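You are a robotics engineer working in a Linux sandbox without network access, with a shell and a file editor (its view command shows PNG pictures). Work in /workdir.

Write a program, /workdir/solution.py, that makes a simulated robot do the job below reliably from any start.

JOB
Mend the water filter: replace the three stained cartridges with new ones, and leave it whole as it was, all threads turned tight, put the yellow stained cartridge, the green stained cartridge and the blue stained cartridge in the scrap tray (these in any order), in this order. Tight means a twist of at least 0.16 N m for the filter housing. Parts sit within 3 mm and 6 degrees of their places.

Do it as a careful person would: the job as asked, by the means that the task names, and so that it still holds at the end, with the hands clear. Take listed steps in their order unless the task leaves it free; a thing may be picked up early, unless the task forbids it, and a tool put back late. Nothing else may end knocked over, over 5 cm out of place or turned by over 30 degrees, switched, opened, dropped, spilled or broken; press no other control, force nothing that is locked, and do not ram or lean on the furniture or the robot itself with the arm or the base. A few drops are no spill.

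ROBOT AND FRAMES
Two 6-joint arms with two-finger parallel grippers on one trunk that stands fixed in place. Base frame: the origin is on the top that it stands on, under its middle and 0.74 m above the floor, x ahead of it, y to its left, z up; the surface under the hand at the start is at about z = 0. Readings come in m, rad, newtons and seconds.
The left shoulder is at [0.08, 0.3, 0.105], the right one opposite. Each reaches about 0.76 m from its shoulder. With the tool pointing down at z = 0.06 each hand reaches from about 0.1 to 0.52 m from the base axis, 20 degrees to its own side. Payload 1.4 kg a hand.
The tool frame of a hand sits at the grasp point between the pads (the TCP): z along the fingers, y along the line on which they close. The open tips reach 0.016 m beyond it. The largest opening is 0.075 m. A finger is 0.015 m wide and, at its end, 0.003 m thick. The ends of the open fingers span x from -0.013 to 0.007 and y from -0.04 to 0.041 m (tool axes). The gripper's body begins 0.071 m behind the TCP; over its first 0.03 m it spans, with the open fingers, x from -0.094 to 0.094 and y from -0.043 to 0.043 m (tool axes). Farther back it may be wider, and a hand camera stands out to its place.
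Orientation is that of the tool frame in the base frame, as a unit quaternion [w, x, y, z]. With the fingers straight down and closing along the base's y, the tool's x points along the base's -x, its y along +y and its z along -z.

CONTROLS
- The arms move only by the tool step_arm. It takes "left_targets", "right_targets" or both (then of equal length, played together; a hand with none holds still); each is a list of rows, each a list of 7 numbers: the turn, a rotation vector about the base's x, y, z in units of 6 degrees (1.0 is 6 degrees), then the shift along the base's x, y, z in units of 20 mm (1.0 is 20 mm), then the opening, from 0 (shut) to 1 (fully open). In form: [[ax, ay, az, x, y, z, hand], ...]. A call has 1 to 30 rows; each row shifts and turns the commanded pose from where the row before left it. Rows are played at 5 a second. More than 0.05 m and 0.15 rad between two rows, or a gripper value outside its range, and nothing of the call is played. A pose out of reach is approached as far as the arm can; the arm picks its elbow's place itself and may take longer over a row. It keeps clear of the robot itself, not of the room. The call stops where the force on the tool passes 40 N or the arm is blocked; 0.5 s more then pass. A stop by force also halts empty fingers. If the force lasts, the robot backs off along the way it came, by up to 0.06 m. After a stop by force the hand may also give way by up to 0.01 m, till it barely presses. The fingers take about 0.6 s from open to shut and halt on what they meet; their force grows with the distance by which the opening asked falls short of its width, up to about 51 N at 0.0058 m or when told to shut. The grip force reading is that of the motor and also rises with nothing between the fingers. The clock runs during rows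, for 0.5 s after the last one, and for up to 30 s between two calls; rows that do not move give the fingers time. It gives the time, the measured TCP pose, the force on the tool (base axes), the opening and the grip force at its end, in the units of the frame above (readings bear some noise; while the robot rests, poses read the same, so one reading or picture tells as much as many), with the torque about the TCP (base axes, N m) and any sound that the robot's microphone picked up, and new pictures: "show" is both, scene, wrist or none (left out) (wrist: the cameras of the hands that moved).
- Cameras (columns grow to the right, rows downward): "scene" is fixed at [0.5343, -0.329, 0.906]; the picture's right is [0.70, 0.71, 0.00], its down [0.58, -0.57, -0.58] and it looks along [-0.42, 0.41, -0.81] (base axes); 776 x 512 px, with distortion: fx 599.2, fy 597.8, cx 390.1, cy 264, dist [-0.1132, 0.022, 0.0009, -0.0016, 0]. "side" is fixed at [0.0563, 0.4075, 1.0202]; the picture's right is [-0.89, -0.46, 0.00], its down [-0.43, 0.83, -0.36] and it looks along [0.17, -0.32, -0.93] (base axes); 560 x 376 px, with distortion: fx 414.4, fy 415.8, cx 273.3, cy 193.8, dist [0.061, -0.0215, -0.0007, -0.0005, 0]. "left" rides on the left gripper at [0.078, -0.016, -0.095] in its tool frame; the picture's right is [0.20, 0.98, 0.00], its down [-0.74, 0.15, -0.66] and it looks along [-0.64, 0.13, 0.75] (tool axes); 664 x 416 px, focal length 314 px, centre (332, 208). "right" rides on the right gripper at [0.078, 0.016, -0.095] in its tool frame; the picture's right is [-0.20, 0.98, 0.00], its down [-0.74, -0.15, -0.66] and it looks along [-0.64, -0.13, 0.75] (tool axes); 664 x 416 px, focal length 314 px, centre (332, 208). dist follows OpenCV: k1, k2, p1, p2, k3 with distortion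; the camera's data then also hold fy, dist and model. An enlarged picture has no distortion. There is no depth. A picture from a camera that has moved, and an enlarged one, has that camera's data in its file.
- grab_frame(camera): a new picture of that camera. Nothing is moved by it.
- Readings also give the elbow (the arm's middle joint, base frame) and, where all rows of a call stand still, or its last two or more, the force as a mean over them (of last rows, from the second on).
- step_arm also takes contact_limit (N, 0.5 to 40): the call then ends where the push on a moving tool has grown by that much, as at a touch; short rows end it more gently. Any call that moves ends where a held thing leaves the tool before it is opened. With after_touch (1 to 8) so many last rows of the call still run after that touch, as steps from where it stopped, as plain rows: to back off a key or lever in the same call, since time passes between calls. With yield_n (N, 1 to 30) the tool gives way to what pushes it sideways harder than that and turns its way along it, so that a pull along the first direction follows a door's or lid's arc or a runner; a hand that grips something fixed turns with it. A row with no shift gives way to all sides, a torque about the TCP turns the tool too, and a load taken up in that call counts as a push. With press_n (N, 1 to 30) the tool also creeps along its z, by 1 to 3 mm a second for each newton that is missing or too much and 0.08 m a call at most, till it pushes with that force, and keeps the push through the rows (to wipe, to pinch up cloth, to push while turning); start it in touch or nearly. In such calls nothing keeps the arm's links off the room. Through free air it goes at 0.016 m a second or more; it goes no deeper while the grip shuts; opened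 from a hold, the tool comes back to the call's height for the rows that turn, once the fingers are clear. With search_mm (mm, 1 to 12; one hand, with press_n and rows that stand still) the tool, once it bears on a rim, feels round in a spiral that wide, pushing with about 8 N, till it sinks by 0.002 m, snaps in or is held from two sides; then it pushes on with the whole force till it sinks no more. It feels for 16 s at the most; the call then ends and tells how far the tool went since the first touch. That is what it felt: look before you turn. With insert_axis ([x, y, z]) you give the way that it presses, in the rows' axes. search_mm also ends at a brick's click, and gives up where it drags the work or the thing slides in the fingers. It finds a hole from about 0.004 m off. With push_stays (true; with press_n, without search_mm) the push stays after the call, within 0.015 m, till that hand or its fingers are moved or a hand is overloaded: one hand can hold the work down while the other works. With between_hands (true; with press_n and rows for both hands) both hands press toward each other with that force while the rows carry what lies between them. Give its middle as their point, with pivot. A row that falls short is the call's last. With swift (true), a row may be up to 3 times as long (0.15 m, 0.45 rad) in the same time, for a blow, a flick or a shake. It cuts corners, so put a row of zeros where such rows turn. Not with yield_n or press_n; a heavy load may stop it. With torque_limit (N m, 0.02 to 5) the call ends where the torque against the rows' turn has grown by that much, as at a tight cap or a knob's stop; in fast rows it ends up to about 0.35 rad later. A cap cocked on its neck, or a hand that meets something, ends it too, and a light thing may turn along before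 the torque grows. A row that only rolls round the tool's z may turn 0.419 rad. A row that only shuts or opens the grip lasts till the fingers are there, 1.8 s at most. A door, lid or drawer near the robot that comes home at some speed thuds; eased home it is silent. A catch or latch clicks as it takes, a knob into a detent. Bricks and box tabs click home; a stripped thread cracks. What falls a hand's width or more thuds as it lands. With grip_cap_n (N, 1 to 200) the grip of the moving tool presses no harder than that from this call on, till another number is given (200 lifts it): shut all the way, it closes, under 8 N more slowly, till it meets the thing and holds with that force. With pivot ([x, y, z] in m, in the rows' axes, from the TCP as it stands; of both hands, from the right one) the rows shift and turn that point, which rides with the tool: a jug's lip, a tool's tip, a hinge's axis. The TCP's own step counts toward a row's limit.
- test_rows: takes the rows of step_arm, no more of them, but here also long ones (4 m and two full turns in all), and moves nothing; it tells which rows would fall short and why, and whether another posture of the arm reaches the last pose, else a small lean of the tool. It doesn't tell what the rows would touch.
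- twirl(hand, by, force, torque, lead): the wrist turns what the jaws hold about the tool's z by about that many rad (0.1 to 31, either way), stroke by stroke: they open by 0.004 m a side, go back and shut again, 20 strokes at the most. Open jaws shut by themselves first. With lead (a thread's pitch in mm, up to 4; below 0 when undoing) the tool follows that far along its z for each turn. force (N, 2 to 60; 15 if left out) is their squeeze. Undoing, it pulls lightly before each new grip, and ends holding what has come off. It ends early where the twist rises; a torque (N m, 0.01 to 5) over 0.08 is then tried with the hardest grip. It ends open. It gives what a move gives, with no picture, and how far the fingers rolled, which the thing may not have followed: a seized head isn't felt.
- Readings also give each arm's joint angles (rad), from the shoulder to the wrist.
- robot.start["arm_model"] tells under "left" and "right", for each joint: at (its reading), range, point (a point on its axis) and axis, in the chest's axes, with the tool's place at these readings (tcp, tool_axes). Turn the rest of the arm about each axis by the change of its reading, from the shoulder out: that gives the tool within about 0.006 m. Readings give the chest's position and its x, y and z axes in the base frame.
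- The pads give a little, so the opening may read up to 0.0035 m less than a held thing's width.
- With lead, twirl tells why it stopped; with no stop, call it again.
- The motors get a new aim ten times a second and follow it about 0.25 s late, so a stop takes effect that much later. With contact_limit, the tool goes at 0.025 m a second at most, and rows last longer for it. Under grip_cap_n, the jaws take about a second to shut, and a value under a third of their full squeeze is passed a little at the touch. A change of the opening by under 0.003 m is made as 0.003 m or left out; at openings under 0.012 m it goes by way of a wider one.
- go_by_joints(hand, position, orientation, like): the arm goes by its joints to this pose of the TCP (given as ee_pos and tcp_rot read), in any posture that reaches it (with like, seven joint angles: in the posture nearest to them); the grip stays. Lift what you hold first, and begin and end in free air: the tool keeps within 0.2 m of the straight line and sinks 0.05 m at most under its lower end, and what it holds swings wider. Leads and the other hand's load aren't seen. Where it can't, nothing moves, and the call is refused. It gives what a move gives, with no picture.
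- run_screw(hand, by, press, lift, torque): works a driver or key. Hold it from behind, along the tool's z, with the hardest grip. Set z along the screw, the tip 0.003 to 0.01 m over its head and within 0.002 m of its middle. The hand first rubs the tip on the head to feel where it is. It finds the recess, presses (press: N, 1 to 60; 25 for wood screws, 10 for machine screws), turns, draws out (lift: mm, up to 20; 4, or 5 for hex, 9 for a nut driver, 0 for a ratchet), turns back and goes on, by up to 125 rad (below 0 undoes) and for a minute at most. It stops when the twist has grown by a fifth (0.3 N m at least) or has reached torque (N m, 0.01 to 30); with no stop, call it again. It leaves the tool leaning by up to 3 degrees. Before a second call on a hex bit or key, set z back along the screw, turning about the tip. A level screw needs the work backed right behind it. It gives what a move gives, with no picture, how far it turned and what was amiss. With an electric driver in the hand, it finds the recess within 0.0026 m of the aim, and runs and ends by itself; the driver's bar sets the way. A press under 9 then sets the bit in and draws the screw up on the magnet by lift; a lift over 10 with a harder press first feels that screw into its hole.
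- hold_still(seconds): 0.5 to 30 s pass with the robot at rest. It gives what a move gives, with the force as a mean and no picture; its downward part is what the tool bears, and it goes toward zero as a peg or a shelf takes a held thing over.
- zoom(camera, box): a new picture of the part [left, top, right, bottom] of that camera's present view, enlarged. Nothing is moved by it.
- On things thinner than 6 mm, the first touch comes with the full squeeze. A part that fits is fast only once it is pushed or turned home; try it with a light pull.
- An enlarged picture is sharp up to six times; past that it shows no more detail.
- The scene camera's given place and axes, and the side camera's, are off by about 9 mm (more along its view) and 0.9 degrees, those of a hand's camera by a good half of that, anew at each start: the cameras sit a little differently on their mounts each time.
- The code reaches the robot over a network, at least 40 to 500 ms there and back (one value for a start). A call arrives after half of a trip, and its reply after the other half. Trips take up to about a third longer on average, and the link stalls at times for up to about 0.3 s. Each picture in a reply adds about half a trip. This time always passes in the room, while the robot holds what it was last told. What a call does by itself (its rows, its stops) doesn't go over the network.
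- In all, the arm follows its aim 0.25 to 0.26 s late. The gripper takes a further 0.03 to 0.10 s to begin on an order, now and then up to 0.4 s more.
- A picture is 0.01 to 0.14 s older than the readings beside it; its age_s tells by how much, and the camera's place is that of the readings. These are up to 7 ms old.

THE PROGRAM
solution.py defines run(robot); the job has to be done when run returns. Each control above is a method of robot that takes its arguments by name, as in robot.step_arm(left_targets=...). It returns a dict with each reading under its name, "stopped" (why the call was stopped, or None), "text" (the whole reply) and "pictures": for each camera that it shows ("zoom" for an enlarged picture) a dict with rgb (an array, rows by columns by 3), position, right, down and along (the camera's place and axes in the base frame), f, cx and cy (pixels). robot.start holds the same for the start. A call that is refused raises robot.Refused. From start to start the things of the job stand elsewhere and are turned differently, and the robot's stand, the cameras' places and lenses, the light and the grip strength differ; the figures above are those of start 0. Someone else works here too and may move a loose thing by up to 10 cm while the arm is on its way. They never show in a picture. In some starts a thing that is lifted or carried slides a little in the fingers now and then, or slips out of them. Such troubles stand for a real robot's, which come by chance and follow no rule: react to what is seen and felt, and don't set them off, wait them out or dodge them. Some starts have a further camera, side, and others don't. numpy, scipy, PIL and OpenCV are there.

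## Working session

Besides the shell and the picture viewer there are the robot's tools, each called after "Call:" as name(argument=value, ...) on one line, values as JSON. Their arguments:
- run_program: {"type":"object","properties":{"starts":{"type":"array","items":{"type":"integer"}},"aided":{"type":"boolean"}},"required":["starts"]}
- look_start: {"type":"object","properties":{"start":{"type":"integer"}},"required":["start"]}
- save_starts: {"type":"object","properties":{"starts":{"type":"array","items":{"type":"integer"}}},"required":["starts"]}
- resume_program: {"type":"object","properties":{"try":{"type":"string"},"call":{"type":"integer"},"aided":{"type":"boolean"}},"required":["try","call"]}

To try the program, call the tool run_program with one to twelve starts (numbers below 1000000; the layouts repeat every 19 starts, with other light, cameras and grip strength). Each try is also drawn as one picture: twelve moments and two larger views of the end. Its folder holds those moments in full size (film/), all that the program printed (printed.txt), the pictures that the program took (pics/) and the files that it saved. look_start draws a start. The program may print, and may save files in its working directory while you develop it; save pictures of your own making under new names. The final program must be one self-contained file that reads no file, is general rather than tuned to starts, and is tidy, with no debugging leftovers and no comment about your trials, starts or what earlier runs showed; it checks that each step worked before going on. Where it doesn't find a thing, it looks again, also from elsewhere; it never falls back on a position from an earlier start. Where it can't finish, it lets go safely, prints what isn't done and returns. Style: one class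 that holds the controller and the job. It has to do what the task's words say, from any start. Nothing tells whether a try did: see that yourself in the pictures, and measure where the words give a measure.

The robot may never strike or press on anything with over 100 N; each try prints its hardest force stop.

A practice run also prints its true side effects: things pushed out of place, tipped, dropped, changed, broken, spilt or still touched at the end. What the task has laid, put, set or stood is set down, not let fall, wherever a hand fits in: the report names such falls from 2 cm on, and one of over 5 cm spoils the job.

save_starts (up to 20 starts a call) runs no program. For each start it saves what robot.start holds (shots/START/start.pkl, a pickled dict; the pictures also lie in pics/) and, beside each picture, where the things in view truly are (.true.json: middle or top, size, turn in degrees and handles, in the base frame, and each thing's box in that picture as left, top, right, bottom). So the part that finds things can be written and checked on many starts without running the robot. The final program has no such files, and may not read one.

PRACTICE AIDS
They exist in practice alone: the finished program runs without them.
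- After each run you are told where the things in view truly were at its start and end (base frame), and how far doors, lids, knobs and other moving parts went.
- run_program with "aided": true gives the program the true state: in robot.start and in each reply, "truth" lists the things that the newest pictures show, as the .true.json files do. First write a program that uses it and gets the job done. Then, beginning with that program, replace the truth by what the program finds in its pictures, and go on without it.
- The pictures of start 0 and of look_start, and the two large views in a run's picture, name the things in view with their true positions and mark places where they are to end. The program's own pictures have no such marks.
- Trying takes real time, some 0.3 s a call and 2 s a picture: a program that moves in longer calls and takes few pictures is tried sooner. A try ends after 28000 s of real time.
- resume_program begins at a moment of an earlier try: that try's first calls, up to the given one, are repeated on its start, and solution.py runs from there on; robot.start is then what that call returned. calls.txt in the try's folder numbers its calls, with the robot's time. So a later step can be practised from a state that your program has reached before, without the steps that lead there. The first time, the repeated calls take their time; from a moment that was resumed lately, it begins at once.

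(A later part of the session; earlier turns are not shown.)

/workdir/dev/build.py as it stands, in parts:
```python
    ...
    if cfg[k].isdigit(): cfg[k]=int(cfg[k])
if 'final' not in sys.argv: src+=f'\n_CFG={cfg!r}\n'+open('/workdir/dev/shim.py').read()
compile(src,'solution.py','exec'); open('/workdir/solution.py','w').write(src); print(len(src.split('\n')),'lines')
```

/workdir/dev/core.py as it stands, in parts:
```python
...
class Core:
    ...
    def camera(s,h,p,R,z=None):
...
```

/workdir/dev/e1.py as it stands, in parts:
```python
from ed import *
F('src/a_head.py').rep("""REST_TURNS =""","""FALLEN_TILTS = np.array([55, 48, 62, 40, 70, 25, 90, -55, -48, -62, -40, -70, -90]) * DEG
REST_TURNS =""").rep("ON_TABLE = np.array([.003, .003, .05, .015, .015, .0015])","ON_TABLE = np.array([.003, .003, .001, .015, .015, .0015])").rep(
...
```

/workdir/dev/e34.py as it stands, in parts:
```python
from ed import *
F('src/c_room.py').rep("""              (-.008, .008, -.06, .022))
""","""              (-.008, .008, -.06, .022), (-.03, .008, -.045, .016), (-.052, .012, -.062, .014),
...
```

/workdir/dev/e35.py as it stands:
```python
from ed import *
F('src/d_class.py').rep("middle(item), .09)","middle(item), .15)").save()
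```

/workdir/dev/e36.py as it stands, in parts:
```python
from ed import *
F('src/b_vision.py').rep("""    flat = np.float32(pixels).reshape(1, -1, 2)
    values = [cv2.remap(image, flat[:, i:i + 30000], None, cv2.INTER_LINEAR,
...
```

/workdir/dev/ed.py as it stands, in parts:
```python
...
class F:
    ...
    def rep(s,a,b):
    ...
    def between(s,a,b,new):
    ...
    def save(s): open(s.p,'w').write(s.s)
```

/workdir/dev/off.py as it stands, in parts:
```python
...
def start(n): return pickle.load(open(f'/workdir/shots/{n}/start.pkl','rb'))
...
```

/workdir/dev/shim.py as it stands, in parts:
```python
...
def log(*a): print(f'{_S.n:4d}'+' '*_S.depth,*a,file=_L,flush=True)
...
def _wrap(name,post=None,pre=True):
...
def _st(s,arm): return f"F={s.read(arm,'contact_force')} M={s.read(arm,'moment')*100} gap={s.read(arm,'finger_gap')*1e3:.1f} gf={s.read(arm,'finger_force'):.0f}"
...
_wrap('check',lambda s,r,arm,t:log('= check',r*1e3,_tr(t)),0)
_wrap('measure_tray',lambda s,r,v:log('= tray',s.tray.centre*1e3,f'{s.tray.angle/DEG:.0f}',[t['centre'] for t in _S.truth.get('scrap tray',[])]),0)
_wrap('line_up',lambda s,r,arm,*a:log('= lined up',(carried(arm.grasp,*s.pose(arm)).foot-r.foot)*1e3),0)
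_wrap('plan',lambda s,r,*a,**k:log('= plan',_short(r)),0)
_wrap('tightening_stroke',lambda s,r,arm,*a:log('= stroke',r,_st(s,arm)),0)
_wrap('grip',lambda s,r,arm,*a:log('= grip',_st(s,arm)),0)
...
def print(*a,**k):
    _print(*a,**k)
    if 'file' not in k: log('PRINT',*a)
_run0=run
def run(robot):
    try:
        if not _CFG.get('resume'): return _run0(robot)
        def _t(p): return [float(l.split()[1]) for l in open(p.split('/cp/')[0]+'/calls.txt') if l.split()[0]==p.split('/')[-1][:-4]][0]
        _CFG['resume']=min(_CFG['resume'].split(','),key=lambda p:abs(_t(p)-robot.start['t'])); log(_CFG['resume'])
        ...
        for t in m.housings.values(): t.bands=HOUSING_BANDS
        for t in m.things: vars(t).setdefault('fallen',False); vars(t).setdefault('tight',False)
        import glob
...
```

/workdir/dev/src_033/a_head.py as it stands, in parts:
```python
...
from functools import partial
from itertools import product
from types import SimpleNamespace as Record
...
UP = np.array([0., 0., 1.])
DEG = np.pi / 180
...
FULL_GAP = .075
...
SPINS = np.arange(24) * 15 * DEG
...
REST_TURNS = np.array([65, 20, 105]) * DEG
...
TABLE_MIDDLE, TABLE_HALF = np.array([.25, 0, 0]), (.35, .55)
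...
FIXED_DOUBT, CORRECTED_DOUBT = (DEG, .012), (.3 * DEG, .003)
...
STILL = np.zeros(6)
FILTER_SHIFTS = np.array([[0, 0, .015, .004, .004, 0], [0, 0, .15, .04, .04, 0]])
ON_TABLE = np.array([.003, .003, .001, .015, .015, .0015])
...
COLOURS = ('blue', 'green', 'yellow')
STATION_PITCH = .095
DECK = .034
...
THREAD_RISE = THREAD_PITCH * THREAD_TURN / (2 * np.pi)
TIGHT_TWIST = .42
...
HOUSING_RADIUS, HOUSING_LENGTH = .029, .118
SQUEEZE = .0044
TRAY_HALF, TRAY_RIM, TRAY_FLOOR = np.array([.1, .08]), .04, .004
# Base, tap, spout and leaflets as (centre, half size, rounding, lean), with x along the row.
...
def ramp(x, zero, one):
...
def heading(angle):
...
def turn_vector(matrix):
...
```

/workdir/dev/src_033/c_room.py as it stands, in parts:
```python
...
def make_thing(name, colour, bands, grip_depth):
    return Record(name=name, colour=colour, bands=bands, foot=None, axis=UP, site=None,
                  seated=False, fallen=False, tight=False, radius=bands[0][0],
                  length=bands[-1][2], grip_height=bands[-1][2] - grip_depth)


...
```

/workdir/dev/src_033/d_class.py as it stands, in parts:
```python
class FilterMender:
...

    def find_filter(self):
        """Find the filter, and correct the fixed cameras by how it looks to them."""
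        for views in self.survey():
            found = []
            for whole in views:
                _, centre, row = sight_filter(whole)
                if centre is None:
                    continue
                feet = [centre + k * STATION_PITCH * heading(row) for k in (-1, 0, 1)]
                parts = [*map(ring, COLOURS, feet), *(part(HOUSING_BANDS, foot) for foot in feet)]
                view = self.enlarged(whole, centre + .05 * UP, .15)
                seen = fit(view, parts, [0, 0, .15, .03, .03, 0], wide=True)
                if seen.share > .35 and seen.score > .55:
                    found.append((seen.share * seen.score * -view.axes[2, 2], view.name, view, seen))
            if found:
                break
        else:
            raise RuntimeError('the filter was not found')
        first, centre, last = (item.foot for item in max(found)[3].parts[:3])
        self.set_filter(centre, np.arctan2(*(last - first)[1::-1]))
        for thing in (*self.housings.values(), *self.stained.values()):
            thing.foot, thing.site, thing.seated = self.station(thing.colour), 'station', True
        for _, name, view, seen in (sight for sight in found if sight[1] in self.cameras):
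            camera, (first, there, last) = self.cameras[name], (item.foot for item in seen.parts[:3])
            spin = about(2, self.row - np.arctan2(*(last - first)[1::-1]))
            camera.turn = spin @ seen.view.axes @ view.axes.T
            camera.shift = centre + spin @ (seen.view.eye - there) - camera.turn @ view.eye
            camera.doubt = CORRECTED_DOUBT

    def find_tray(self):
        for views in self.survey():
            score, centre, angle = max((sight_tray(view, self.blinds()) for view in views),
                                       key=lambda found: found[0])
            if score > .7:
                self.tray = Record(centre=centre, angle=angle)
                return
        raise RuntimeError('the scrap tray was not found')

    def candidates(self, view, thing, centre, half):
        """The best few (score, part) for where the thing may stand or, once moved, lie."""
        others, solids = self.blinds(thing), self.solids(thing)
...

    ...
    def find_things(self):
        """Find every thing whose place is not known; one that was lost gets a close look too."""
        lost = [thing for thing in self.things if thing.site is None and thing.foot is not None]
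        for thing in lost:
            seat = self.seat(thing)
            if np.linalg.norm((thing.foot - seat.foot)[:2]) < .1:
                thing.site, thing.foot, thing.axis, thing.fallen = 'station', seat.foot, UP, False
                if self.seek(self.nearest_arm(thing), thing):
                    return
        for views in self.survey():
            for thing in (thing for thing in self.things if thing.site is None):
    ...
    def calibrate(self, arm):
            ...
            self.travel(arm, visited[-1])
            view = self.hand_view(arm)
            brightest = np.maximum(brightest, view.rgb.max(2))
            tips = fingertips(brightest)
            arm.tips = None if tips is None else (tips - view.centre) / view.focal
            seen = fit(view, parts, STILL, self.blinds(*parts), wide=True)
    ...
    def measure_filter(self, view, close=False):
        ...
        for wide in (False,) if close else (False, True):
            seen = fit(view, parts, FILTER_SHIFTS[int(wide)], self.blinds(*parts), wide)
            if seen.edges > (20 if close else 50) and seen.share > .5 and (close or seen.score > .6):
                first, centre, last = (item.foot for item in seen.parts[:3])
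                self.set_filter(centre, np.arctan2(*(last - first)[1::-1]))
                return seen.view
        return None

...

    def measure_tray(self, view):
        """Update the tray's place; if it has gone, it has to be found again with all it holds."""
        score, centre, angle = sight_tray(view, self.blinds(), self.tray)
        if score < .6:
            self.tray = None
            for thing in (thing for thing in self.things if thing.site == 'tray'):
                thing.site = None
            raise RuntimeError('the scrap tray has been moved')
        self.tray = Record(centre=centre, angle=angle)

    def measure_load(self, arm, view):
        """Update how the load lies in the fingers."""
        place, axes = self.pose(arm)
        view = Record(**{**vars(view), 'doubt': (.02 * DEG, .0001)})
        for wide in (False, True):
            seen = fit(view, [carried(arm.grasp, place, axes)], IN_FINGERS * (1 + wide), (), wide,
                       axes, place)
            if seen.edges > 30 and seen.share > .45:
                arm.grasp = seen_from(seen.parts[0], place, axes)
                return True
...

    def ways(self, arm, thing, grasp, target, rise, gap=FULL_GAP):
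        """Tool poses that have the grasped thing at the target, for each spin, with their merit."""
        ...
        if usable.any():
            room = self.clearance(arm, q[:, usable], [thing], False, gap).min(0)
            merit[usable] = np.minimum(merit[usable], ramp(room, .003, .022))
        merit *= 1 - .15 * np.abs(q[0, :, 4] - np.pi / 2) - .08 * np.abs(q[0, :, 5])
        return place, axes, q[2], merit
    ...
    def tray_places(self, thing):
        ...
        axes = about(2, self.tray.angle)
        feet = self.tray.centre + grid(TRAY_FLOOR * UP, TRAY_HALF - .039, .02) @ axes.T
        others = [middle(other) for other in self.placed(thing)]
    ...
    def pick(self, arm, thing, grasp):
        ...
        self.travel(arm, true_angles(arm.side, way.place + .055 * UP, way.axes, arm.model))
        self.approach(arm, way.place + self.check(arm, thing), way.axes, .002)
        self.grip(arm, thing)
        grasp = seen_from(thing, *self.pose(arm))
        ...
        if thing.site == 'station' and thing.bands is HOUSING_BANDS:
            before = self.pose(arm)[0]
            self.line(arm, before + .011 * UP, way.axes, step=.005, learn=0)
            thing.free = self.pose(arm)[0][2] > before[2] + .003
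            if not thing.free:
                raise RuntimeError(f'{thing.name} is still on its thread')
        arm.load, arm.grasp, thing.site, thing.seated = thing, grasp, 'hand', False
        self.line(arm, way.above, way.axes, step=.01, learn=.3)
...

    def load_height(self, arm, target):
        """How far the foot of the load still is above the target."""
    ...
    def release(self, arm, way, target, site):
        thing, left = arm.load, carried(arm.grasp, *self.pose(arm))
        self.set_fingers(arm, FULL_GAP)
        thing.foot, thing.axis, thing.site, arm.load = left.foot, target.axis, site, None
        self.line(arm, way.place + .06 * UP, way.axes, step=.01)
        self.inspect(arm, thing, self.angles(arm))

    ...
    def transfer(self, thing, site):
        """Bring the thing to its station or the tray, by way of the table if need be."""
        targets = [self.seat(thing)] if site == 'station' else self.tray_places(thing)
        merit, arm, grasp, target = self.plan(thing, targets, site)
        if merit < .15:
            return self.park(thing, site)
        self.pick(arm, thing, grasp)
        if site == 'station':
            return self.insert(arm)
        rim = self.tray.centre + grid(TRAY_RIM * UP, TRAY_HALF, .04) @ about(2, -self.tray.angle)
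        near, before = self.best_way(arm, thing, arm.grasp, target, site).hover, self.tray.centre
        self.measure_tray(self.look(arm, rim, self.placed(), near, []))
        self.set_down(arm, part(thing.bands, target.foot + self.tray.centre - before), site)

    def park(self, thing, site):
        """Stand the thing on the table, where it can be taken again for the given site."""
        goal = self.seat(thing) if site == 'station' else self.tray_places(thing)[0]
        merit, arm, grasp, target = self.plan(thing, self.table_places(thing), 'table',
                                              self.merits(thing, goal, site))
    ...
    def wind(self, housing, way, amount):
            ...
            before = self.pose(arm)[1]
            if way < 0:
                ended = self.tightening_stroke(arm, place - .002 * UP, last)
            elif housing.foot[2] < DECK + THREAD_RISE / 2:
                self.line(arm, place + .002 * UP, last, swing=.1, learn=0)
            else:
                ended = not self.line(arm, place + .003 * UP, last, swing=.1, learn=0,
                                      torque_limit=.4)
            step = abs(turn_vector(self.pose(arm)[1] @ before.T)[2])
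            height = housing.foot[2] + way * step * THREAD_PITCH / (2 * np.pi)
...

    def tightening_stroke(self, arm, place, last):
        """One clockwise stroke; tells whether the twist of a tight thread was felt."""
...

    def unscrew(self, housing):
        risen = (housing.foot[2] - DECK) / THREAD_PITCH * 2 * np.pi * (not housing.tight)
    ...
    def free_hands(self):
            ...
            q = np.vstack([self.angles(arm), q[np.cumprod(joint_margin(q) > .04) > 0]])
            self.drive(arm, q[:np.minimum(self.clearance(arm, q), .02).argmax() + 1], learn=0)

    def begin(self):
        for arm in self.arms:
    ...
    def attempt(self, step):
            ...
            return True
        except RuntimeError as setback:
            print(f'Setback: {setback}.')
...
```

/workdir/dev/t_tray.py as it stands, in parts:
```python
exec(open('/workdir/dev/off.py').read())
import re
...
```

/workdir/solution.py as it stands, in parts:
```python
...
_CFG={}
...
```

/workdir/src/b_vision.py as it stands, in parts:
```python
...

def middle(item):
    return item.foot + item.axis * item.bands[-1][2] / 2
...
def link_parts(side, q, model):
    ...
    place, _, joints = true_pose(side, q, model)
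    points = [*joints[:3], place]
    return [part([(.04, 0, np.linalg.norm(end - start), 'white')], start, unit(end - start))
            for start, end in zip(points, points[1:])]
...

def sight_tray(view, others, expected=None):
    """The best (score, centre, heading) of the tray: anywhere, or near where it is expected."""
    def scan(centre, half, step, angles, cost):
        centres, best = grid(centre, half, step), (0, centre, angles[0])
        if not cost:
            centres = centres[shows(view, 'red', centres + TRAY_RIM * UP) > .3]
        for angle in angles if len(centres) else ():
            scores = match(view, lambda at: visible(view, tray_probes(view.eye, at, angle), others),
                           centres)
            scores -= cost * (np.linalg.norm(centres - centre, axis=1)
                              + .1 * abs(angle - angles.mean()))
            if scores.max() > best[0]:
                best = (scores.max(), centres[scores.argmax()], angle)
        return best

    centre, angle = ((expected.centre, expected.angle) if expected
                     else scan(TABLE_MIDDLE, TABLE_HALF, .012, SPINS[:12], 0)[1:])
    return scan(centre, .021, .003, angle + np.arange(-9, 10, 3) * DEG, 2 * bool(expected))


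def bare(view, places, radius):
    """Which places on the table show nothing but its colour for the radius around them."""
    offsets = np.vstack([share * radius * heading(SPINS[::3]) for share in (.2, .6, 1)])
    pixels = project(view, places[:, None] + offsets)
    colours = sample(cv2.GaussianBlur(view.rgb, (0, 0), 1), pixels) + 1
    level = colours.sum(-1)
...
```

```bash
cd /workdir/dev && cat > e37.py <<'EOF'
from ed import *
F('src/a_head.py').rep("SQUEEZE = .0044\n","SQUEEZE, FINGER_ROOM = .0044, .02\n").rep("from itertools import product","from itertools import islice, product").save()
F('src/c_room.py').rep("""    return Record(name=name, colour=colour, bands=bands, foot=None, axis=UP, site=None,
                  seated=False, fallen=False, tight=False, radius=bands[0][0],
                  length=bands[-1][2], grip_height=bands[-1][2] - grip_depth)
""","""    radius, length = bands[0][0], bands[-1][2]
    return Record(name=name, colour=colour, bands=bands, radius=radius, length=length,
                  grip_height=length - grip_depth, opening=min(2 * radius + FINGER_ROOM, FULL_GAP),
                  foot=None, axis=UP, site=None, seated=False, fallen=False, tight=False,
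                  detours=0)
""").save()
F('src/b_vision.py').rep("""    points = [*joints[:3], place]
    return [part([(.04, 0,""","""    points = [joints[0], joints[1] + .05 * UP, joints[2], place]
    return [part([(.045, 0,""").rep("""def middle(item):""","""def whole_filter(centre, row):
    feet = [centre + k * STATION_PITCH * heading(row) for k in (-1, 0, 1)]
    return [*map(ring, COLOURS, feet), *(part(HOUSING_BANDS, foot) for foot in feet)]


def filter_place(parts):
    \"\"\"The middle station and the heading of the row, from parts that begin with the rings.\"\"\"
    first, centre, last = (item.foot for item in parts[:3])
    return centre, np.arctan2(*(last - first)[1::-1])


def middle(item):""").between("def sight_tray(","def bare(",'''def sight_tray(view, others, expected=None):
    """The best (score, centre, heading) of the tray: anywhere, or near where it is expected."""
    def scan(centres, angles):
        best = (0, TABLE_MIDDLE, 0.)
        for angle in angles if len(centres) else ():
            scores = match(view, lambda at: visible(view, tray_probes(view.eye, at, angle), others),
                           centres)
            if expected:
                scores -= 1.5 * (np.linalg.norm(centres - expected.centre, axis=1)
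                                 + .1 * abs(angle - expected.angle))
            if scores.max() > best[0]:
                best = (scores.max(), centres[scores.argmax()], angle)
        return best

    if expected:
        _, centre, angle = scan(grid(expected.centre, .065, .008),
                                expected.angle + np.arange(-2, 3) * 6 * DEG)
    else:
        centres = grid(TABLE_MIDDLE, TABLE_HALF, .012)
        _, centre, angle = scan(centres[shows(view, 'red', centres + TRAY_RIM * UP) > .3],
                                SPINS[:12])
    return scan(grid(centre, .019, .003), angle + np.arange(-3, 4) * 3 * DEG)


''').save()
f=F('src/d_class.py')
f.between('''    def find_filter(self):''','''    def candidates(''','''    def find_filter(self):
        for views in self.survey():
            found = []
            for view in views:
                _, centre, row = sight_filter(view)
                if centre is None:
                    continue
                seen = fit(self.enlarged(view, centre + .05 * UP, .15), whole_filter(centre, row),
                           FILTER_SHIFTS[2], wide=True)
                if seen.edges > 120 and seen.share > .35 and seen.score > .55:
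                    found.append((seen.edges * seen.score * -view.axes[2, 2], seen.parts))
            if found:
                break
        else:
            raise RuntimeError('the filter was not found')
        self.set_filter(*filter_place(max(found, key=lambda pair: pair[0])[1]))
        for thing in (*self.housings.values(), *self.stained.values()):
            thing.foot, thing.site, thing.seated = self.station(thing.colour), 'station', True
        self.correct_cameras()

    def correct_cameras(self):
        """Correct the poses of the fixed cameras by how the filter looks to them."""
        for views in islice(self.survey(), len(REST_TURNS)):
            for whole in (view for view in views if view.doubt == FIXED_DOUBT):
                view = self.enlarged(whole, self.centre + .05 * UP, .17)
                seen = fit(view, self.filter_parts(), FILTER_SHIFTS[1], wide=True)
                if seen.edges > 100 and seen.share > .35 and seen.score > .55:
                    camera, (there, row) = self.cameras[view.name], filter_place(seen.parts)
                    spin = about(2, self.row - row)
                    camera.turn = spin @ seen.view.axes @ view.axes.T
                    camera.shift = (self.centre + spin @ (seen.view.eye - there)
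                                    - camera.turn @ view.eye)
                    camera.doubt = CORRECTED_DOUBT
            if all(camera.doubt == CORRECTED_DOUBT for camera in self.cameras.values()):
                break

    def find_tray(self):
        for views in self.survey():
            score, centre, angle = max((sight_tray(view, self.blinds()) for view in views),
                                       key=lambda found: found[0])
            if score > .7:
                self.tray = Record(centre=centre, angle=angle)
                return self.inspect_tray(self.nearest_arm(centre))
        raise RuntimeError('the scrap tray was not found')

''')
f.rep('''        """Find every thing whose place is not known; one that was lost gets a close look too."""
        lost = [thing for thing in self.things if thing.site is None and thing.foot is not None]
        for thing in lost:
            seat = self.seat(thing)
            if np.linalg.norm((thing.foot - seat.foot)[:2]) < .1:
                thing.site, thing.foot, thing.axis, thing.fallen = 'station', seat.foot, UP, False
                if self.seek(self.nearest_arm(thing), thing):
                    return
''','''        """Find every thing whose place is not known, then take a close look at it."""
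        unknown = [thing for thing in self.things if thing.site is None]
        for thing in (thing for thing in unknown if thing.foot is not None):
            seat = self.seat(thing)
            if np.linalg.norm((thing.foot - seat.foot)[:2]) < .1:
                thing.site, thing.foot, thing.axis, thing.fallen = 'station', seat.foot, UP, False
                if self.seek(self.nearest_arm(seat.foot), thing):
                    return
''')
f.rep('''        for thing in lost:
            self.inspect(self.nearest_arm(thing), thing)

    def nearest_arm(self, thing):
        return min(self.arms, key=lambda arm: bool(arm.load)
                   + abs(np.linalg.norm(middle(thing) - arm_base(arm.side)) - .35))
''','''        for thing in sorted(unknown, key=lambda thing: -thing.foot[1]):
            self.inspect(self.nearest_arm(middle(thing)), thing)

    def nearest_arm(self, place):
        return min(self.arms, key=lambda arm: bool(arm.load)
                   + abs(np.linalg.norm(place - arm_base(arm.side)) - .35))
''')
f.rep('''            seen = fit(view, parts, FILTER_SHIFTS[int(wide)], self.blinds(*parts), wide)
''','''            seen = fit(view, parts, FILTER_SHIFTS[2 * wide], self.blinds(*parts), wide)
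''').rep('''                first, centre, last = (item.foot for item in seen.parts[:3])
                self.set_filter(centre, np.arctan2(*(last - first)[1::-1]))
                return seen.view
''','''                self.set_filter(*filter_place(seen.parts))
                return seen.view
''')
F('src/a_head.py').rep("FILTER_SHIFTS = np.array([[0, 0, .015, .004, .004, 0], [0, 0, .15, .04, .04, 0]])","""FILTER_SHIFTS = np.array([[0, 0, .015, .004, .004, 0], [0, 0, .04, .02, .02, 0],
                          [0, 0, .15, .035, .035, 0]])""").save()
f.between("    def measure_tray(","    def measure_load(",'''    def measure_tray(self, view):
        """Update the tray's place from a view of a hand camera; tells whether it was seen."""
        score, centre, angle = sight_tray(view, self.blinds(), self.tray)
        if score > .72:
            self.tray = Record(centre=centre, angle=angle)
        return score > .72

    def inspect_tray(self, arm, near=None):
        """Measure the tray; if it has gone, it has to be found again with all that it holds."""
        rim = self.tray.centre + grid(TRAY_RIM * UP, TRAY_HALF + .001, .02) @ about(2, -self.tray.angle)
        rim, visited = rim[~self.in_tray(rim, .01)], []
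        if not any(self.measure_tray(self.look(arm, rim, self.placed(), near, visited))
                   for _ in range(3)):
            self.tray = None
            for thing in (thing for thing in self.things if thing.site == 'tray'):
                thing.site = None
            raise RuntimeError('the scrap tray is not where it was')

''')
f.rep('''    def ways(self, arm, thing, grasp, target, rise, gap=FULL_GAP):''','''    def ways(self, arm, thing, grasp, target, rise, gap=None):''')
f.rep('''            room = self.clearance(arm, q[:, usable], [thing], False, gap).min(0)
            merit[usable] = np.minimum(merit[usable], ramp(room, .003, .022))
''','''            low = self.clearance(arm, q[:2, usable], [thing], False, gap or thing.opening).min(0)
            room = np.minimum(low, self.clearance(arm, q[2, usable], [thing], False))
            merit[usable] = np.minimum(merit[usable], ramp(room, .003, .022))
''')
f.rep("TRAY_HALF - .039, .02) @ axes.T","TRAY_HALF - .043, .018) @ axes.T")
f.rep('''        self.approach(arm, way.place + self.check(arm, thing), way.axes, .002)
''','''        shift, arm.gap = self.check(arm, thing), thing.opening
        self.approach(arm, way.place + shift, way.axes, .002)
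''')
f.rep('''            before = self.pose(arm)[0]
            self.line(arm, before + .011 * UP, way.axes, step=.005, learn=0)
            thing.free = self.pose(arm)[0][2] > before[2] + .003
            if not thing.free:
                raise RuntimeError(f'{thing.name} is still on its thread')
        arm.load''','''            thing.free = self.comes_up(arm, way.axes)
            if not thing.free:
                raise RuntimeError(f'{thing.name} is still on its thread')
        arm.load''')
f.rep('''    def load_height(''','''    def comes_up(self, arm, axes):
        """Pull lightly; tells whether what the fingers hold follows."""
        before = self.pose(arm)[0]
        for pull in (.011, .016):
            self.line(arm, before + pull * UP, axes, step=.005, learn=0)
            risen = self.pose(arm)[0][2] - before[2] > .3 * pull
            if risen or self.read(arm, 'contact_force')[2] < -8:
                break
        return risen

    def load_height(''')
f.rep('''        self.set_fingers(arm, FULL_GAP)
        thing.foot, thing.axis, thing.site, arm.load = left.foot, target.axis, site, None
        self.line(arm, way.place + .06 * UP, way.axes, step=.01)
''','''        self.set_fingers(arm, thing.opening)
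        thing.foot, thing.axis, thing.site, arm.load = left.foot, target.axis, site, None
        self.line(arm, way.place + .06 * UP, way.axes, step=.01)
        arm.gap = FULL_GAP
''')
f.rep('''        view = self.hand_view(arm)
        if site == 'tray':
            self.measure_tray(view)
        way =''','''        view = self.hand_view(arm)
        if site == 'tray' and not (self.measure_tray(view) and self.in_tray(target.foot, .031)):
            raise RuntimeError('the place in the scrap tray is not where it was')
        way =''')
f.between('''        targets = [self.seat(thing)] if site == 'station' else self.tray_places(thing)''','''    def park(''','''        targets = [self.seat(thing)] if site == 'station' else self.tray_places(thing)
        merit, arm, grasp, target = self.plan(thing, targets, site)
        if merit <= .15 * .2 ** thing.detours and (thing.detours < 3 or thing.site == 'hand'):
            thing.detours += 1
            return self.park(thing, site)
        if not merit:
            raise RuntimeError(f'no way was found to move {thing.name}')
        self.pick(arm, thing, grasp)
        if site == 'station':
            return self.insert(arm)
        self.inspect_tray(arm, self.best_way(arm, thing, arm.grasp, target, site).hover)
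        merit, _, _, target = self.plan(thing, self.tray_places(thing), site)
        if merit:
            self.set_down(arm, target, site)

''')
f.rep('''            if way < 0:
                ended = self.tightening_stroke(arm, place - .002 * UP, last)
            elif housing.foot[2] < DECK + THREAD_RISE / 2:
                self.line(arm, place + .002 * UP, last, swing=.1, learn=0)
            else:
                ended = not self.line(arm, place + .003 * UP, last, swing=.1, learn=0,
                                      torque_limit=.4)
''','''            if way > 0 and housing.foot[2] < DECK + THREAD_RISE / 2:
                self.line(arm, place + .002 * UP, last, swing=.1, learn=0)
            else:
                ended = self.stroke(arm, place + (.003 if way > 0 else -.002) * UP, last, way)
''')
f.between("    def tightening_stroke(","    def unscrew(",'''    def stroke(self, arm, place, last, way):
        """Turn to the last axes, and feel into each rise of the twist; tells if the thread ended."""
        for _ in range(4):
            if way * turn_vector(last @ self.pose(arm)[1].T)[2] < .1:
                break
            arrived = self.line(arm, place, last, swing=.075, learn=0, torque_limit=.3)
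            if arrived and -way * self.read(arm, 'moment')[2] < TIGHT_TWIST - .1:
                break
            if self.meets_stop(arm, way):
                return True
        return False

    def meets_stop(self, arm, way):
        """Turn on in small steps; tells whether the twist rose as at the end of a thread."""
        felt = 0
        for count in range(7):
            place, axes, _ = forward(arm.side, arm.command)
            onward = inverse(arm.side, place, about(2, way * 3 * DEG) @ axes)
            if joint_margin(onward) < .01:
                break
            self.send(arm, [onward])
            twist = -way * self.read(arm, 'moment')[2]
            felt += twist * (twist > TIGHT_TWIST)
            if felt > 1.6 * TIGHT_TWIST:
                return True
            if count > 1 and twist < TIGHT_TWIST / 2:
                break
        return False

''')
f.rep('''                self.set_fingers(arm, FULL_GAP)
            place, axes = self.pose(arm)
''','''                self.set_fingers(arm, min(arm.gap + SQUEEZE + FINGER_ROOM, FULL_GAP))
            place, axes = self.pose(arm)
''').rep('''            self.drive(arm, q[:np.minimum(self.clearance(arm, q), .02).argmax() + 1], learn=0)
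''','''            self.drive(arm, q[:np.minimum(self.clearance(arm, q), .02).argmax() + 1], learn=0)
            arm.gap = arm.gap if arm.load else FULL_GAP
''')
f.rep("        except RuntimeError as setback:","        except (RuntimeError, ValueError, IndexError) as setback:")
f.save()
F('dev/shim.py').rep("_wrap('measure_tray',lambda s,r,v:log('= tray',","_wrap('measure_tray',lambda s,r,v:log('= tray',r,").rep("_wrap('tightening_stroke',lambda s,r,arm,*a:log('= stroke',r,_st(s,arm)),0)","_wrap('stroke',lambda s,r,arm,*a:log('= stroke',r,_st(s,arm)),0); _wrap('meets_stop',lambda s,r,arm,*a:log('= stop',r,_st(s,arm)),0)\n_wrap('correct_cameras',lambda s,r:log('= cameras',{n:(turn_vector(c.turn)/DEG).round(1).tolist() for n,c in s.cameras.items()}))").rep("vars(t).setdefault('tight',False)","vars(t).setdefault('tight',False); vars(t).setdefault('detours',0); vars(t).setdefault('opening',min(2*t.radius+FINGER_ROOM,FULL_GAP))").rep("""    try:
        if not _CFG.get('resume')""","""    try:
        if _CFG.get('noside')==1 or _CFG.get('noside')==2 and int(robot.start['pictures']['scene']['rgb'].sum())%2: robot.start['pictures'].pop('side',None); log('NO SIDE')
        if not _CFG.get('resume')""").rep("""    if 'file' not in k: log('PRINT',*a)""","""    if 'file' not in k: log('PRINT',*a)
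    import sys
    if sys.exc_info()[0] not in (None,RuntimeError): log(_tb.format_exc())""").save()
F('dev/off.py').rep("vars(t).setdefault('tight',False)","vars(t).setdefault('tight',False); vars(t).setdefault('detours',0); vars(t).setdefault('opening',min(2*t.radius+FINGER_ROOM,FULL_GAP))").save()
EOF
python e37.py && cd .. && python dev/build.py && python dev/t_tray.py
```

```text
2030 lines
033_start32 1033 [316. 294.   0.] 0.0 0.912612930018223 [271. 257.   0.] 0.0
033_start32 1039 [316. 294.   0.] 0.0 0.9173938619848538 [282. 251.   0.] 0.0
033_start32 1045 [316. 294.   0.] 0.0 0.9231625091508059 [276. 262.   0.] 0.0
033_start32 1047 [316. 294.   0.] 0.0 0.8996881485604169 [282. 251.   0.] 0.0
033_start32 1053 [280. 261.   0.] 0.0 0.9267026335771914 [274. 256.   0.] 0.0
033_start32 1055 [280. 261.   0.] 0.0 0.985 [280. 251.   0.] 0.0
033_start37 809 [244. 273.   0.] 0.0 0.9244961846633475 [241. 318.   0.] 3.0
033_start37 815 [244. 273.   0.] 0.0 0.9320846114639694 [249. 318.   0.] 0.0
033_start37 821 [244. 273.   0.] 0.0 0.9398314866396053 [241. 313.   0.] 0.0
033_start37 827 [244. 273.   0.] 0.0 0.9276460183660256 [244. 316.   0.] -3.0
033_start37 833 [244. 273.   0.] 0.0 0.8771010335068293 [252. 313.   0.] 0.0
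033_start37 835 [244. 273.   0.] 0.0 0.9343201724917921 [236. 316.   0.] 0.0
```

```bash
cd /workdir && grep -n "PRINT" runs/033_start35/log.txt | cut -c1-130 | head -32; grep -B12 -m1 "does not come down" runs/033_start35/log.txt | cut -c1-180
```

```text
711: 441 PRINT Setback: the new blue cartridge does not come down.
724: 446 PRINT Setback: the right hand has no room for the new blue cartridge.
1659: 959 PRINT Setback: the right arm was stopped in row 7 (right hand): the held thing left the tool; the commanded pose is now 
1684: 972 PRINT Setback: the right arm finds no clear way.
1698: 979 PRINT Setback: the new blue cartridge has been moved.
1718: 984 PRINT Setback: the right hand has no room for the new blue cartridge.
1737: 997 PRINT Setback: the fingers did not get hold of the new blue cartridge.
1757:1011 PRINT Setback: the fingers did not get hold of the new blue cartridge.
1767:1016 PRINT Setback: the right arm met something on its way.
1776:1020 PRINT Setback: the right arm met something on its way.
1785:1024 PRINT Setback: the right arm met something on its way.
1794:1028 PRINT Setback: the right arm met something on its way.
1803:1032 PRINT Setback: the right arm met something on its way.
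1812:1036 PRINT Setback: the right arm met something on its way.
1821:1040 PRINT Setback: the right arm met something on its way.
1830:1044 PRINT Setback: the right arm met something on its way.
1839:1048 PRINT Setback: the right arm met something on its way.
1848:1052 PRINT Setback: the right arm met something on its way.
1857:1056 PRINT Setback: the right arm met something on its way.
1866:1061 PRINT Setback: the right arm met something on its way.
1875:1066 PRINT Setback: the right arm met something on its way.
1879:1069 PRINT Setback: the right arm met something on its way.
1881:1070 PRINT Not done: the new blue cartridge is not in the filter; the new green cartridge is not in the filter; the new yello
 433     fit n1 w0 edges 81 share 0.80 score 1.00 d=[-0.5 -0.3  0. ] cam [0.  0.  0.4] [ 0.  -0.1  0. ]
 433    = check [-0.5 -0.3  0. ]  TRUE [ 206. -281.   48.] tilt 0 yaw 18.0 d=[-6.6  4.9 -0.8]
 434    line r [ 199.4 -276.    72.7] e=[ 0.5 -0.2  0.1] er=[-0.1  0.1  0. ] F=[1.7 3.8 2.7] M=[-6.  2. -6.] gap=75.1 gf=0
 435    = grip F=[0.8 1.9 1.8] M=[-9.  7.  2.] gap=36.2 gf=32
 436    line r [ 199.9 -275.7  132.7] e=[-2.3  2.8 -1.9] er=[0.3 0.6 0.6] F=[-1.2 -1.4 -4.5] M=[-3. -5.  1.] gap=35.4 gf=30
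 436   > set_down right part[ 200. -225.    0.] table
 437    travel r [ 200.5 -225.2  132.9] az -15 tilt 25 e=[-1.8 -1.3 -1.6] clr 53
 438     fit n1 w0 edges 46 share 0.45 score 0.42 d=[ 0.6 -0.7  2.2] cam [ 0.  0. -0.] [0. 0. 0.]
 438    = load True grip [-0.8 -0.2 -2.1] tilt 24.8 0.4 TRUE [ 205. -232.   82.] tilt 1 yaw 40.0 d=[-6.5  5.1 26.1]
 439    line r [ 200.2 -224.8   82.7] e=[ 0.8 -2.9 13.5] er=[ 0.1 -1.3 -0.3] F=[-2.5  0.9 17.1] M=[-22.  22.  -6.] gap=35.4 gf=28
 440    line r [ 200.2 -224.8   68.7] e=[35.5 -3.6 20.4] er=[-0.6 -7.8 -1.5] F=[-3.4 -3.3 17.9] M=[-27.  22.  -2.] gap=35.6 gf=30
 441    line r [ 200.2 -224.8   64.7] e=[35.9 -4.  23. ] er=[-1.1 -7.9 -1.2] F=[ 0.4 -3.4 22.1] M=[-18.  15.   7.] gap=35.4 gf=28
 441 PRINT Setback: the new blue cartridge does not come down.
```

```bash
cd /workdir && sed -n 712,735p runs/033_start35/log.txt | cut -c1-190; echo ...; sed -n 1660,1777p runs/033_start35/log.txt | grep -v "fit n\|findings\|----" | cut -c1-200
```

```text
 441 > free_hands
 442 ---- t=755 real=1143 cpu=72
 442 > transfer the new blue cartridge station
 442  = plan (0.12,right,part[29.8 -0.7 64.1],part[ 341.9 -147.5   34. ])
 442  > park the new blue cartridge station
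 444   = plan (0.17,right,part[29.8 -0.7 64.1],part[225. -25.   0.])
 444   > pick right the new blue cartridge part[29.8 -0.7 64.1]
 444   > set_down right part[225. -25.   0.] table
 445    travel r [225.  -24.8 130.7] az 30 tilt 25 e=[ 1.1 -3.9 -4.8] clr 42
 446     fit n1 w0 edges 10 share 0.10 score 0.24 d=[ 0.3 -0.1 -2.1] cam [-0.  0.  0.] [ 0. -0.  0.]
 446     fit n1 w1 edges 77 share 0.91 score 1.00 d=[-29.  -16.1 -16.5] cam [0. 0. 0.] [ 0. -0.  0.]
 446    = load True grip [13.4 -0.5 15.6] tilt 47.0 0.3 TRUE [215. -40.  83.] tilt 22 yaw 91.0 d=[-2.3  3.5 -0.5]
 446 PRINT Setback: the right hand has no room for the new blue cartridge.
 446 > free_hands
 447 ---- t=765 real=1162 cpu=75
 447 > transfer the new blue cartridge station
 447  = plan (0.04,right,part[66.8 -0.9 65.4],part[ 341.9 -147.5   34. ])
 447  > park the new blue cartridge station
 449   = plan (0.17,right,part[66.8 -0.9 65.4],part[ 200. -225.    0.])
 449   > pick right the new blue cartridge part[66.8 -0.9 65.4]
 449   > set_down right part[ 200. -225.    0.] table
 450    travel r [ 197.9 -224.   153.5] az -15 tilt 47 e=[-0.2 -0.3 -4.2] clr 44
 451     fit n1 w0 edges 79 share 0.93 score 1.00 d=[-0.   0.  -0.2] cam [0. 0. 0.] [-0. -0.  0.]
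 451    = load True grip [13.3 -0.6 16.1] tilt 47.4 0.2 TRUE [ 204. -229.  104.] tilt 0 yaw 45.0 d=[-4.1  3.1 -0.9]
...
 959 > free_hands
 961 > find_things
 962  travel r [ 152.  -503.2  230.6] az -63 tilt 25 e=[-0.8 -0.6  3.1] clr 87
 966  = the new blue cartridge table seated False foot [ 140.4 -327.9   18.5] tilt 90.0 hd 59 TRUE [ 168. -292.   19.] tilt 90 yaw 150.0 d=[-3.4  5.  -0.4]
 966  > seek right the new blue cartridge None
 967   travel r [ 190.9 -278.1  144.8] az 4 tilt 0 e=[2.6 0.1 3.6] clr 25
 968    = the new blue cartridge table seated False foot [ 138.6 -328.4   18.7] tilt 90.5 hd 60 TRUE [ 168. -292.   19.] tilt 90 yaw 150.0 d=[-5.4  4.6 -0.7]
 968   = the new blue cartridge table seated False foot [ 138.6 -328.4   18.7] tilt 90.5 hd 60 TRUE [ 168. -292.   19.] tilt 90 yaw 150.0 d=[-5.4  4.6 -0.7]
 968 > stand_up the new blue cartridge
 970  = plan (0.29,right,part[61.6  0.  39.6],part[ 225. -200.    0.])
 970  > pick right the new blue cartridge part[61.6  0.  39.6]
 970   > seek right the new blue cartridge .
 971    travel r [ 164.7 -288.6  140.1] az -29 tilt 10 e=[-1.4  0.3  2.5] clr 33
 972     = the new blue cartridge table seated False foot [ 137.4 -328.9   18.1] tilt 90.2 hd 60 TRUE [ 168. -292.   19.] tilt 90 yaw 150.0 d=[-6.6  4.1 -1.1]
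 972    = the new blue cartridge table seated False foot [ 137.4 -328.9   18.1] tilt 90.2 hd 60 TRUE [ 168. -292.   19.] tilt 90 yaw 150.0 d=[-6.6  4.1 -1.1]
 972 PRINT Setback: the right arm finds no clear way.
 972 > free_hands
 973 > stand_up the new blue cartridge
 975  = plan (0.33,right,part[61.6  0.  39.6],part[ 225. -200.    0.])
 975  > pick right the new blue cartridge part[61.6  0.  39.6]
 975   > seek right the new blue cartridge .
 976    travel r [ 188.6 -291.2  156.8] az 15 tilt 8 e=[-1.5 -0.1  1.1] clr 21
 977     = the new blue cartridge table seated False foot [ 140.6 -328.4   18.7] tilt 90.1 hd 60 TRUE [ 168. -292.   19.] tilt 90 yaw 150.0 d=[-3.4  4.5 -0.4]
 977    = the new blue cartridge table seated False foot [ 140.6 -328.4   18.7] tilt 90.1 hd 60 TRUE [ 168. -292.   19.] tilt 90 yaw 150.0 d=[-3.4  4.5 -0.4]
 978   travel r [ 177.5 -265.5   79.5] az -120 tilt 28 e=[1.6 1.7 2.2] clr 10
 979 PRINT Setback: the new blue cartridge has been moved.
 979 > free_hands
 980 > stand_up the new blue cartridge
 982  = plan (0.28,right,part[66.5  0.  30.6],part[100. -75.   0.])
 982  > pick right the new blue cartridge part[66.5  0.  30.6]
 982   > seek right the new blue cartridge .
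 983    travel r [ 177.2 -284.9  141.9] az -20 tilt 15 e=[0.7 0.5 1.3] clr 36
 984     = the new blue cartridge table seated False foot [ 138.3 -404.2   18.4] tilt 90.1 hd 78 TRUE [ 153. -363.   19.] tilt 90 yaw -12.0 d=[-4.7  5.2 -0.7]
 984    = the new blue cartridge table seated False foot [ 138.3 -404.2   18.4] tilt 90.1 hd 78 TRUE [ 153. -363.   19.] tilt 90 yaw -12.0 d=[-4.7  5.2 -0.7]
 984 PRINT Setback: the right hand has no room for the new blue cartridge.
 984 > free_hands
 985 > stand_up the new blue cartridge
 987  = plan (0,None,None,None)
 987  = plan (0.19,right,part[-22.   0.   6.],part[ -22.5 -150.    18. ])
 987  > pick right the new blue cartridge part[-22.   0.   6.]
 987   > seek right the new blue cartridge .
 988    travel r [ 166.1 -365.5  152.2] az -35 tilt 5 e=[2.  0.2 1.4] clr 23
 989     = the new blue cartridge table seated False foot [ 135.3 -404.6   17.9] tilt 90.3 hd 77 TRUE [ 153. -363.   19.] tilt 90 yaw -12.0 d=[-7.2  4.7 -1.3]
 989    = the new blue cartridge table seated False foot [ 135.3 -404.6   17.9] tilt 90.3 hd 77 TRUE [ 153. -363.   19.] tilt 90 yaw -12.0 d=[-7.2  4.7 -1.3]
 990   travel r [ 140.1 -383.1   78.8] az -105 tilt 0 e=[-1.2  1.6 -0.1] clr 19
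 991   = check [-1.2  1.6  0. ]  TRUE [ 153. -363.   19.] tilt 90 yaw -12.0 d=[-8.4  6.3 -1.3]
 992    !! step_arm None ["right hand out of reach, approached as far as the arm can: row 1 (row 1: the arm would meet the robot's body; short by 0.009 m and 0.035 rad)"]
 993    !! step_arm None ["right hand out of reach, approached as far as the arm can: row 6 (row 6: the arm would meet the robot's body; short by 0.006 m and 0.052 rad)"]
 995   line r [ 139.  -381.5   23.8] e=[-6.5  1.5 53.6] er=[ 1.1  3.4 -2.7] F=[ 3.9 -1.5  2.6] M=[  4.   2. -10.] gap=75.1 gf=0
 997 PRINT Setback: the fingers did not get hold of the new blue cartridge.
 997 > free_hands
 999  !! step_arm None ['right hand out of reach, approached as far as the arm can: row 3 (row 3: joint 4 at its end (1 is at the shoulder); short by 0.015 m and 0.0 rad)']
 999 > stand_up the new blue cartridge
1001  = plan (0,None,None,None)
1001  = plan (0.16,right,part[-22.   0.   6.],part[122.5 125.   18. ])
1001  > pick right the new blue cartridge part[-22.   0.   6.]
1001   > seek right the new blue cartridge .
1002    travel r [ 142.6 -349.2  146.4] az -69 tilt 17 e=[-6.6 -9.9  7.3] clr 22
1003     = the new blue cartridge table seated False foot [ 134.  -404.1   20.2] tilt 90.4 hd 78 TRUE [ 153. -363.   19.] tilt 90 yaw -12.0 d=[-9.   5.3  0.9]
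1003    = the new blue cartridge table seated False foot [ 134.  -404.1   20.2] tilt 90.4 hd 78 TRUE [ 153. -363.   19.] tilt 90 yaw -12.0 d=[-9.   5.3  0.9]
1004    !! step_arm None ["right hand out of reach, approached as far as the arm can: row 11 (row 11: the arm would meet the robot's body; short by 0.004 m and 0.017 rad)"]
1004   travel r [ 138.6 -382.5   81.1] az -104 tilt 0 e=[-4.2  0.4 13.3] clr 19
1005   = check [0.6 1.6 0. ]  TRUE [ 153. -363.   19.] tilt 90 yaw -12.0 d=[-8.4  6.9  0.9]
1006    !! step_arm None ["right hand out of reach, approached as far as the arm can: row 2 (row 2: the arm would meet the robot's body; short by 0.006 m and 0.017 rad)"]
1009   line r [ 139.2 -380.9   26.1] e=[-7.2 -7.4 54. ] er=[-5.6  2.8 -6.1] F=[ 1.  -0.1  2.1] M=[ 2. 10. -3.] gap=74.8 gf=0
1011 PRINT Setback: the fingers did not get hold of the new blue cartridge.
1011 > free_hands
1013  !! step_arm None ['right hand out of reach, approached as far as the arm can: row 5 (row 5: joint 4 at its end (1 is at the shoulder); short by 0.022 m and 0.105 rad)']
1013 > stand_up the new blue cartridge
1015  = plan (0,None,None,None)
1015  = plan (0.17,right,part[-22.   0.   6.],part[122.5 125.   18. ])
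1015  > pick right the new blue cartridge part[-22.   0.   6.]
1015   > seek right the new blue cartridge .
1016     !! step_arm None ['right hand out of reach, approached as far as the arm can: row 1 (row 1: joint 4 at its end (1 is at the shoulder); short by 0.024 m and 0.017 rad)']
1016 PRINT Setback: the right arm met something on its way.
1016 > free_hands
1017 > stand_up the new blue cartridge
1019  = plan (0,None,None,None)
1019  = plan (0.17,right,part[-22.   0.   6.],part[122.5 125.   18. ])
1019  > pick right the new blue cartridge part[-22.   0.   6.]
1019   > seek right the new blue cartridge .
1020     !! step_arm None ['right hand out of reach, approached as far as the arm can: row 1 (row 1: joint 4 at its end (1 is at the shoulder); short by 0.003 m and 0.105 rad)']
1020 PRINT Setback: the right arm met something on its way.
1020 > free_hands
```

```bash
cd /workdir && grep -c "out of reach" runs/0{21,22,33}_*/log.txt | grep -v ":0"; grep -h "out of reach" runs/0{21,22,33}_*/log.txt | grep -v "^ *\(9[89]\|10\)" | cut -c1-200 | head -8; python - <<'EOF'
import re,glob,numpy as np
R=[]
for f in sorted(glob.glob('/workdir/runs/0[23][23]_*/log.txt')):
    L=open(f).read().split('\n'); cur=''
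    for i,l in enumerate(L):
        m=re.search(r'> pick \w+ (.*) part',l)
        if m: cur=m.group(1)
        if '= load' in l:
            m=re.search(r'w(\d) edges (\d+) share ([\d.]+) score ([\d.]+)',L[i-1]); d=re.search(r'd=\[([^\]]*)\]',l)
            if m and d: R.append((f.split('/')[-2],l.split()[0],'H' if 'housing' in cur else 'S' if 'stained' in cur else 'N','True' in l.split('grip')[0],int(m.group(1)),int(m.group(2)),float(m.group(3)),float(m.group(4)),float(d.group(1).split()[2])))
for k in 'HSN':
    A=np.array([r[5:] for r in R if r[2]==k and r[3] and abs(r[8])<4]); print(k,len(A),'pct 1,5,25,50 edges/share/score',np.percentile(A[:,:3],[1,5,25,50],axis=0).T.round(2).tolist())
for r in R:
    if not r[3] or abs(r[8])>=5: print(r)
EOF
```

```text
runs/021_start10/log.txt:1
runs/022_start13/log.txt:1
runs/022_start16/log.txt:1
runs/022_start2/log.txt:1
runs/022_start6/log.txt:1
runs/033_start29/log.txt:1
runs/033_start35/log.txt:20
runs/033_start37/log.txt:1
1556  !! step_arm None ['right hand out of reach, approached as far as the arm can: row 1 (row 1: joint 4 at its end (1 is at the shoulder); short by 0.008 m and 0.035 rad)']
 310     !! step_arm None ["left hand out of reach, approached as far as the arm can: row 1 (row 1: the arm would meet the robot's body; short by 0.006 m and 0.017 rad)", 'stops so far: 1']
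 399  !! step_arm None ["right hand out of reach, approached as far as the arm can: row 1 (row 1: the arm can't take that pose from this posture; short by 0.0 m and 0.087 rad)", 'head pan, tilt: [0.05
 802  !! step_arm None ["left hand out of reach, approached as far as the arm can: row 1 (row 1: the arm can't take that pose from this posture; short by 0.0 m and 0.07 rad)"]
 253  !! step_arm None ["left hand out of reach, approached as far as the arm can: row 1 (row 1: the arm can't take that pose from this posture; short by 0.0 m and 0.052 rad)"]
 134    !! step_arm None ["left hand out of reach, approached as far as the arm can: row 1 (row 1: the arm can't take that pose from this posture; short by 0.0 m and 0.052 rad)"]
 420  !! step_arm None ["right hand out of reach, approached as far as the arm can: row 1 (row 1: the arm can't take that pose from this posture; short by 0.0 m and 0.052 rad)"]
H 131 pct 1,5,25,50 edges/share/score [[35.0, 42.5, 50.0, 58.0], [0.57, 0.62, 0.68, 0.76], [0.37, 0.58, 0.98, 1.0]]
S 60 pct 1,5,25,50 edges/share/score [[58.21, 67.0, 73.0, 76.0], [0.58, 0.67, 0.74, 0.78], [0.64, 0.66, 0.7, 0.73]]
N 488 pct 1,5,25,50 edges/share/score [[47.0, 52.0, 70.75, 76.0], [0.63, 0.69, 0.75, 0.79], [0.66, 0.69, 0.71, 0.74]]
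('022_start13', '210', 'N', False, 1, 13, 0.17, 0.7, -0.2)
('022_start13', '215', 'N', False, 1, 16, 0.21, 0.5, -1.9)
('022_start13', '220', 'N', False, 1, 33, 0.33, 0.46, -0.5)
('022_start13', '225', 'N', False, 1, 10, 0.14, 0.47, -1.9)
('022_start13', '289', 'N', False, 1, 13, 0.17, 0.55, -12.5)
('022_start13', '294', 'N', False, 1, 9, 0.13, 0.86, -15.7)
('022_start13', '299', 'N', False, 1, 8, 0.12, 0.31, -15.9)
('022_start13', '306', 'N', False, 1, 8, 0.12, 0.8, -17.6)
('022_start16', '182', 'N', False, 1, 31, 0.42, 0.67, -0.0)
('022_start2', '339', 'N', True, 0, 85, 0.85, 0.97, 5.4)
('033_start32', '222', 'H', True, 0, 45, 0.61, 0.62, -5.9)
('033_start32', '224', 'H', True, 0, 46, 0.62, 0.56, -5.2)
('033_start35', '438', 'N', True, 0, 46, 0.45, 0.42, 26.1)
```

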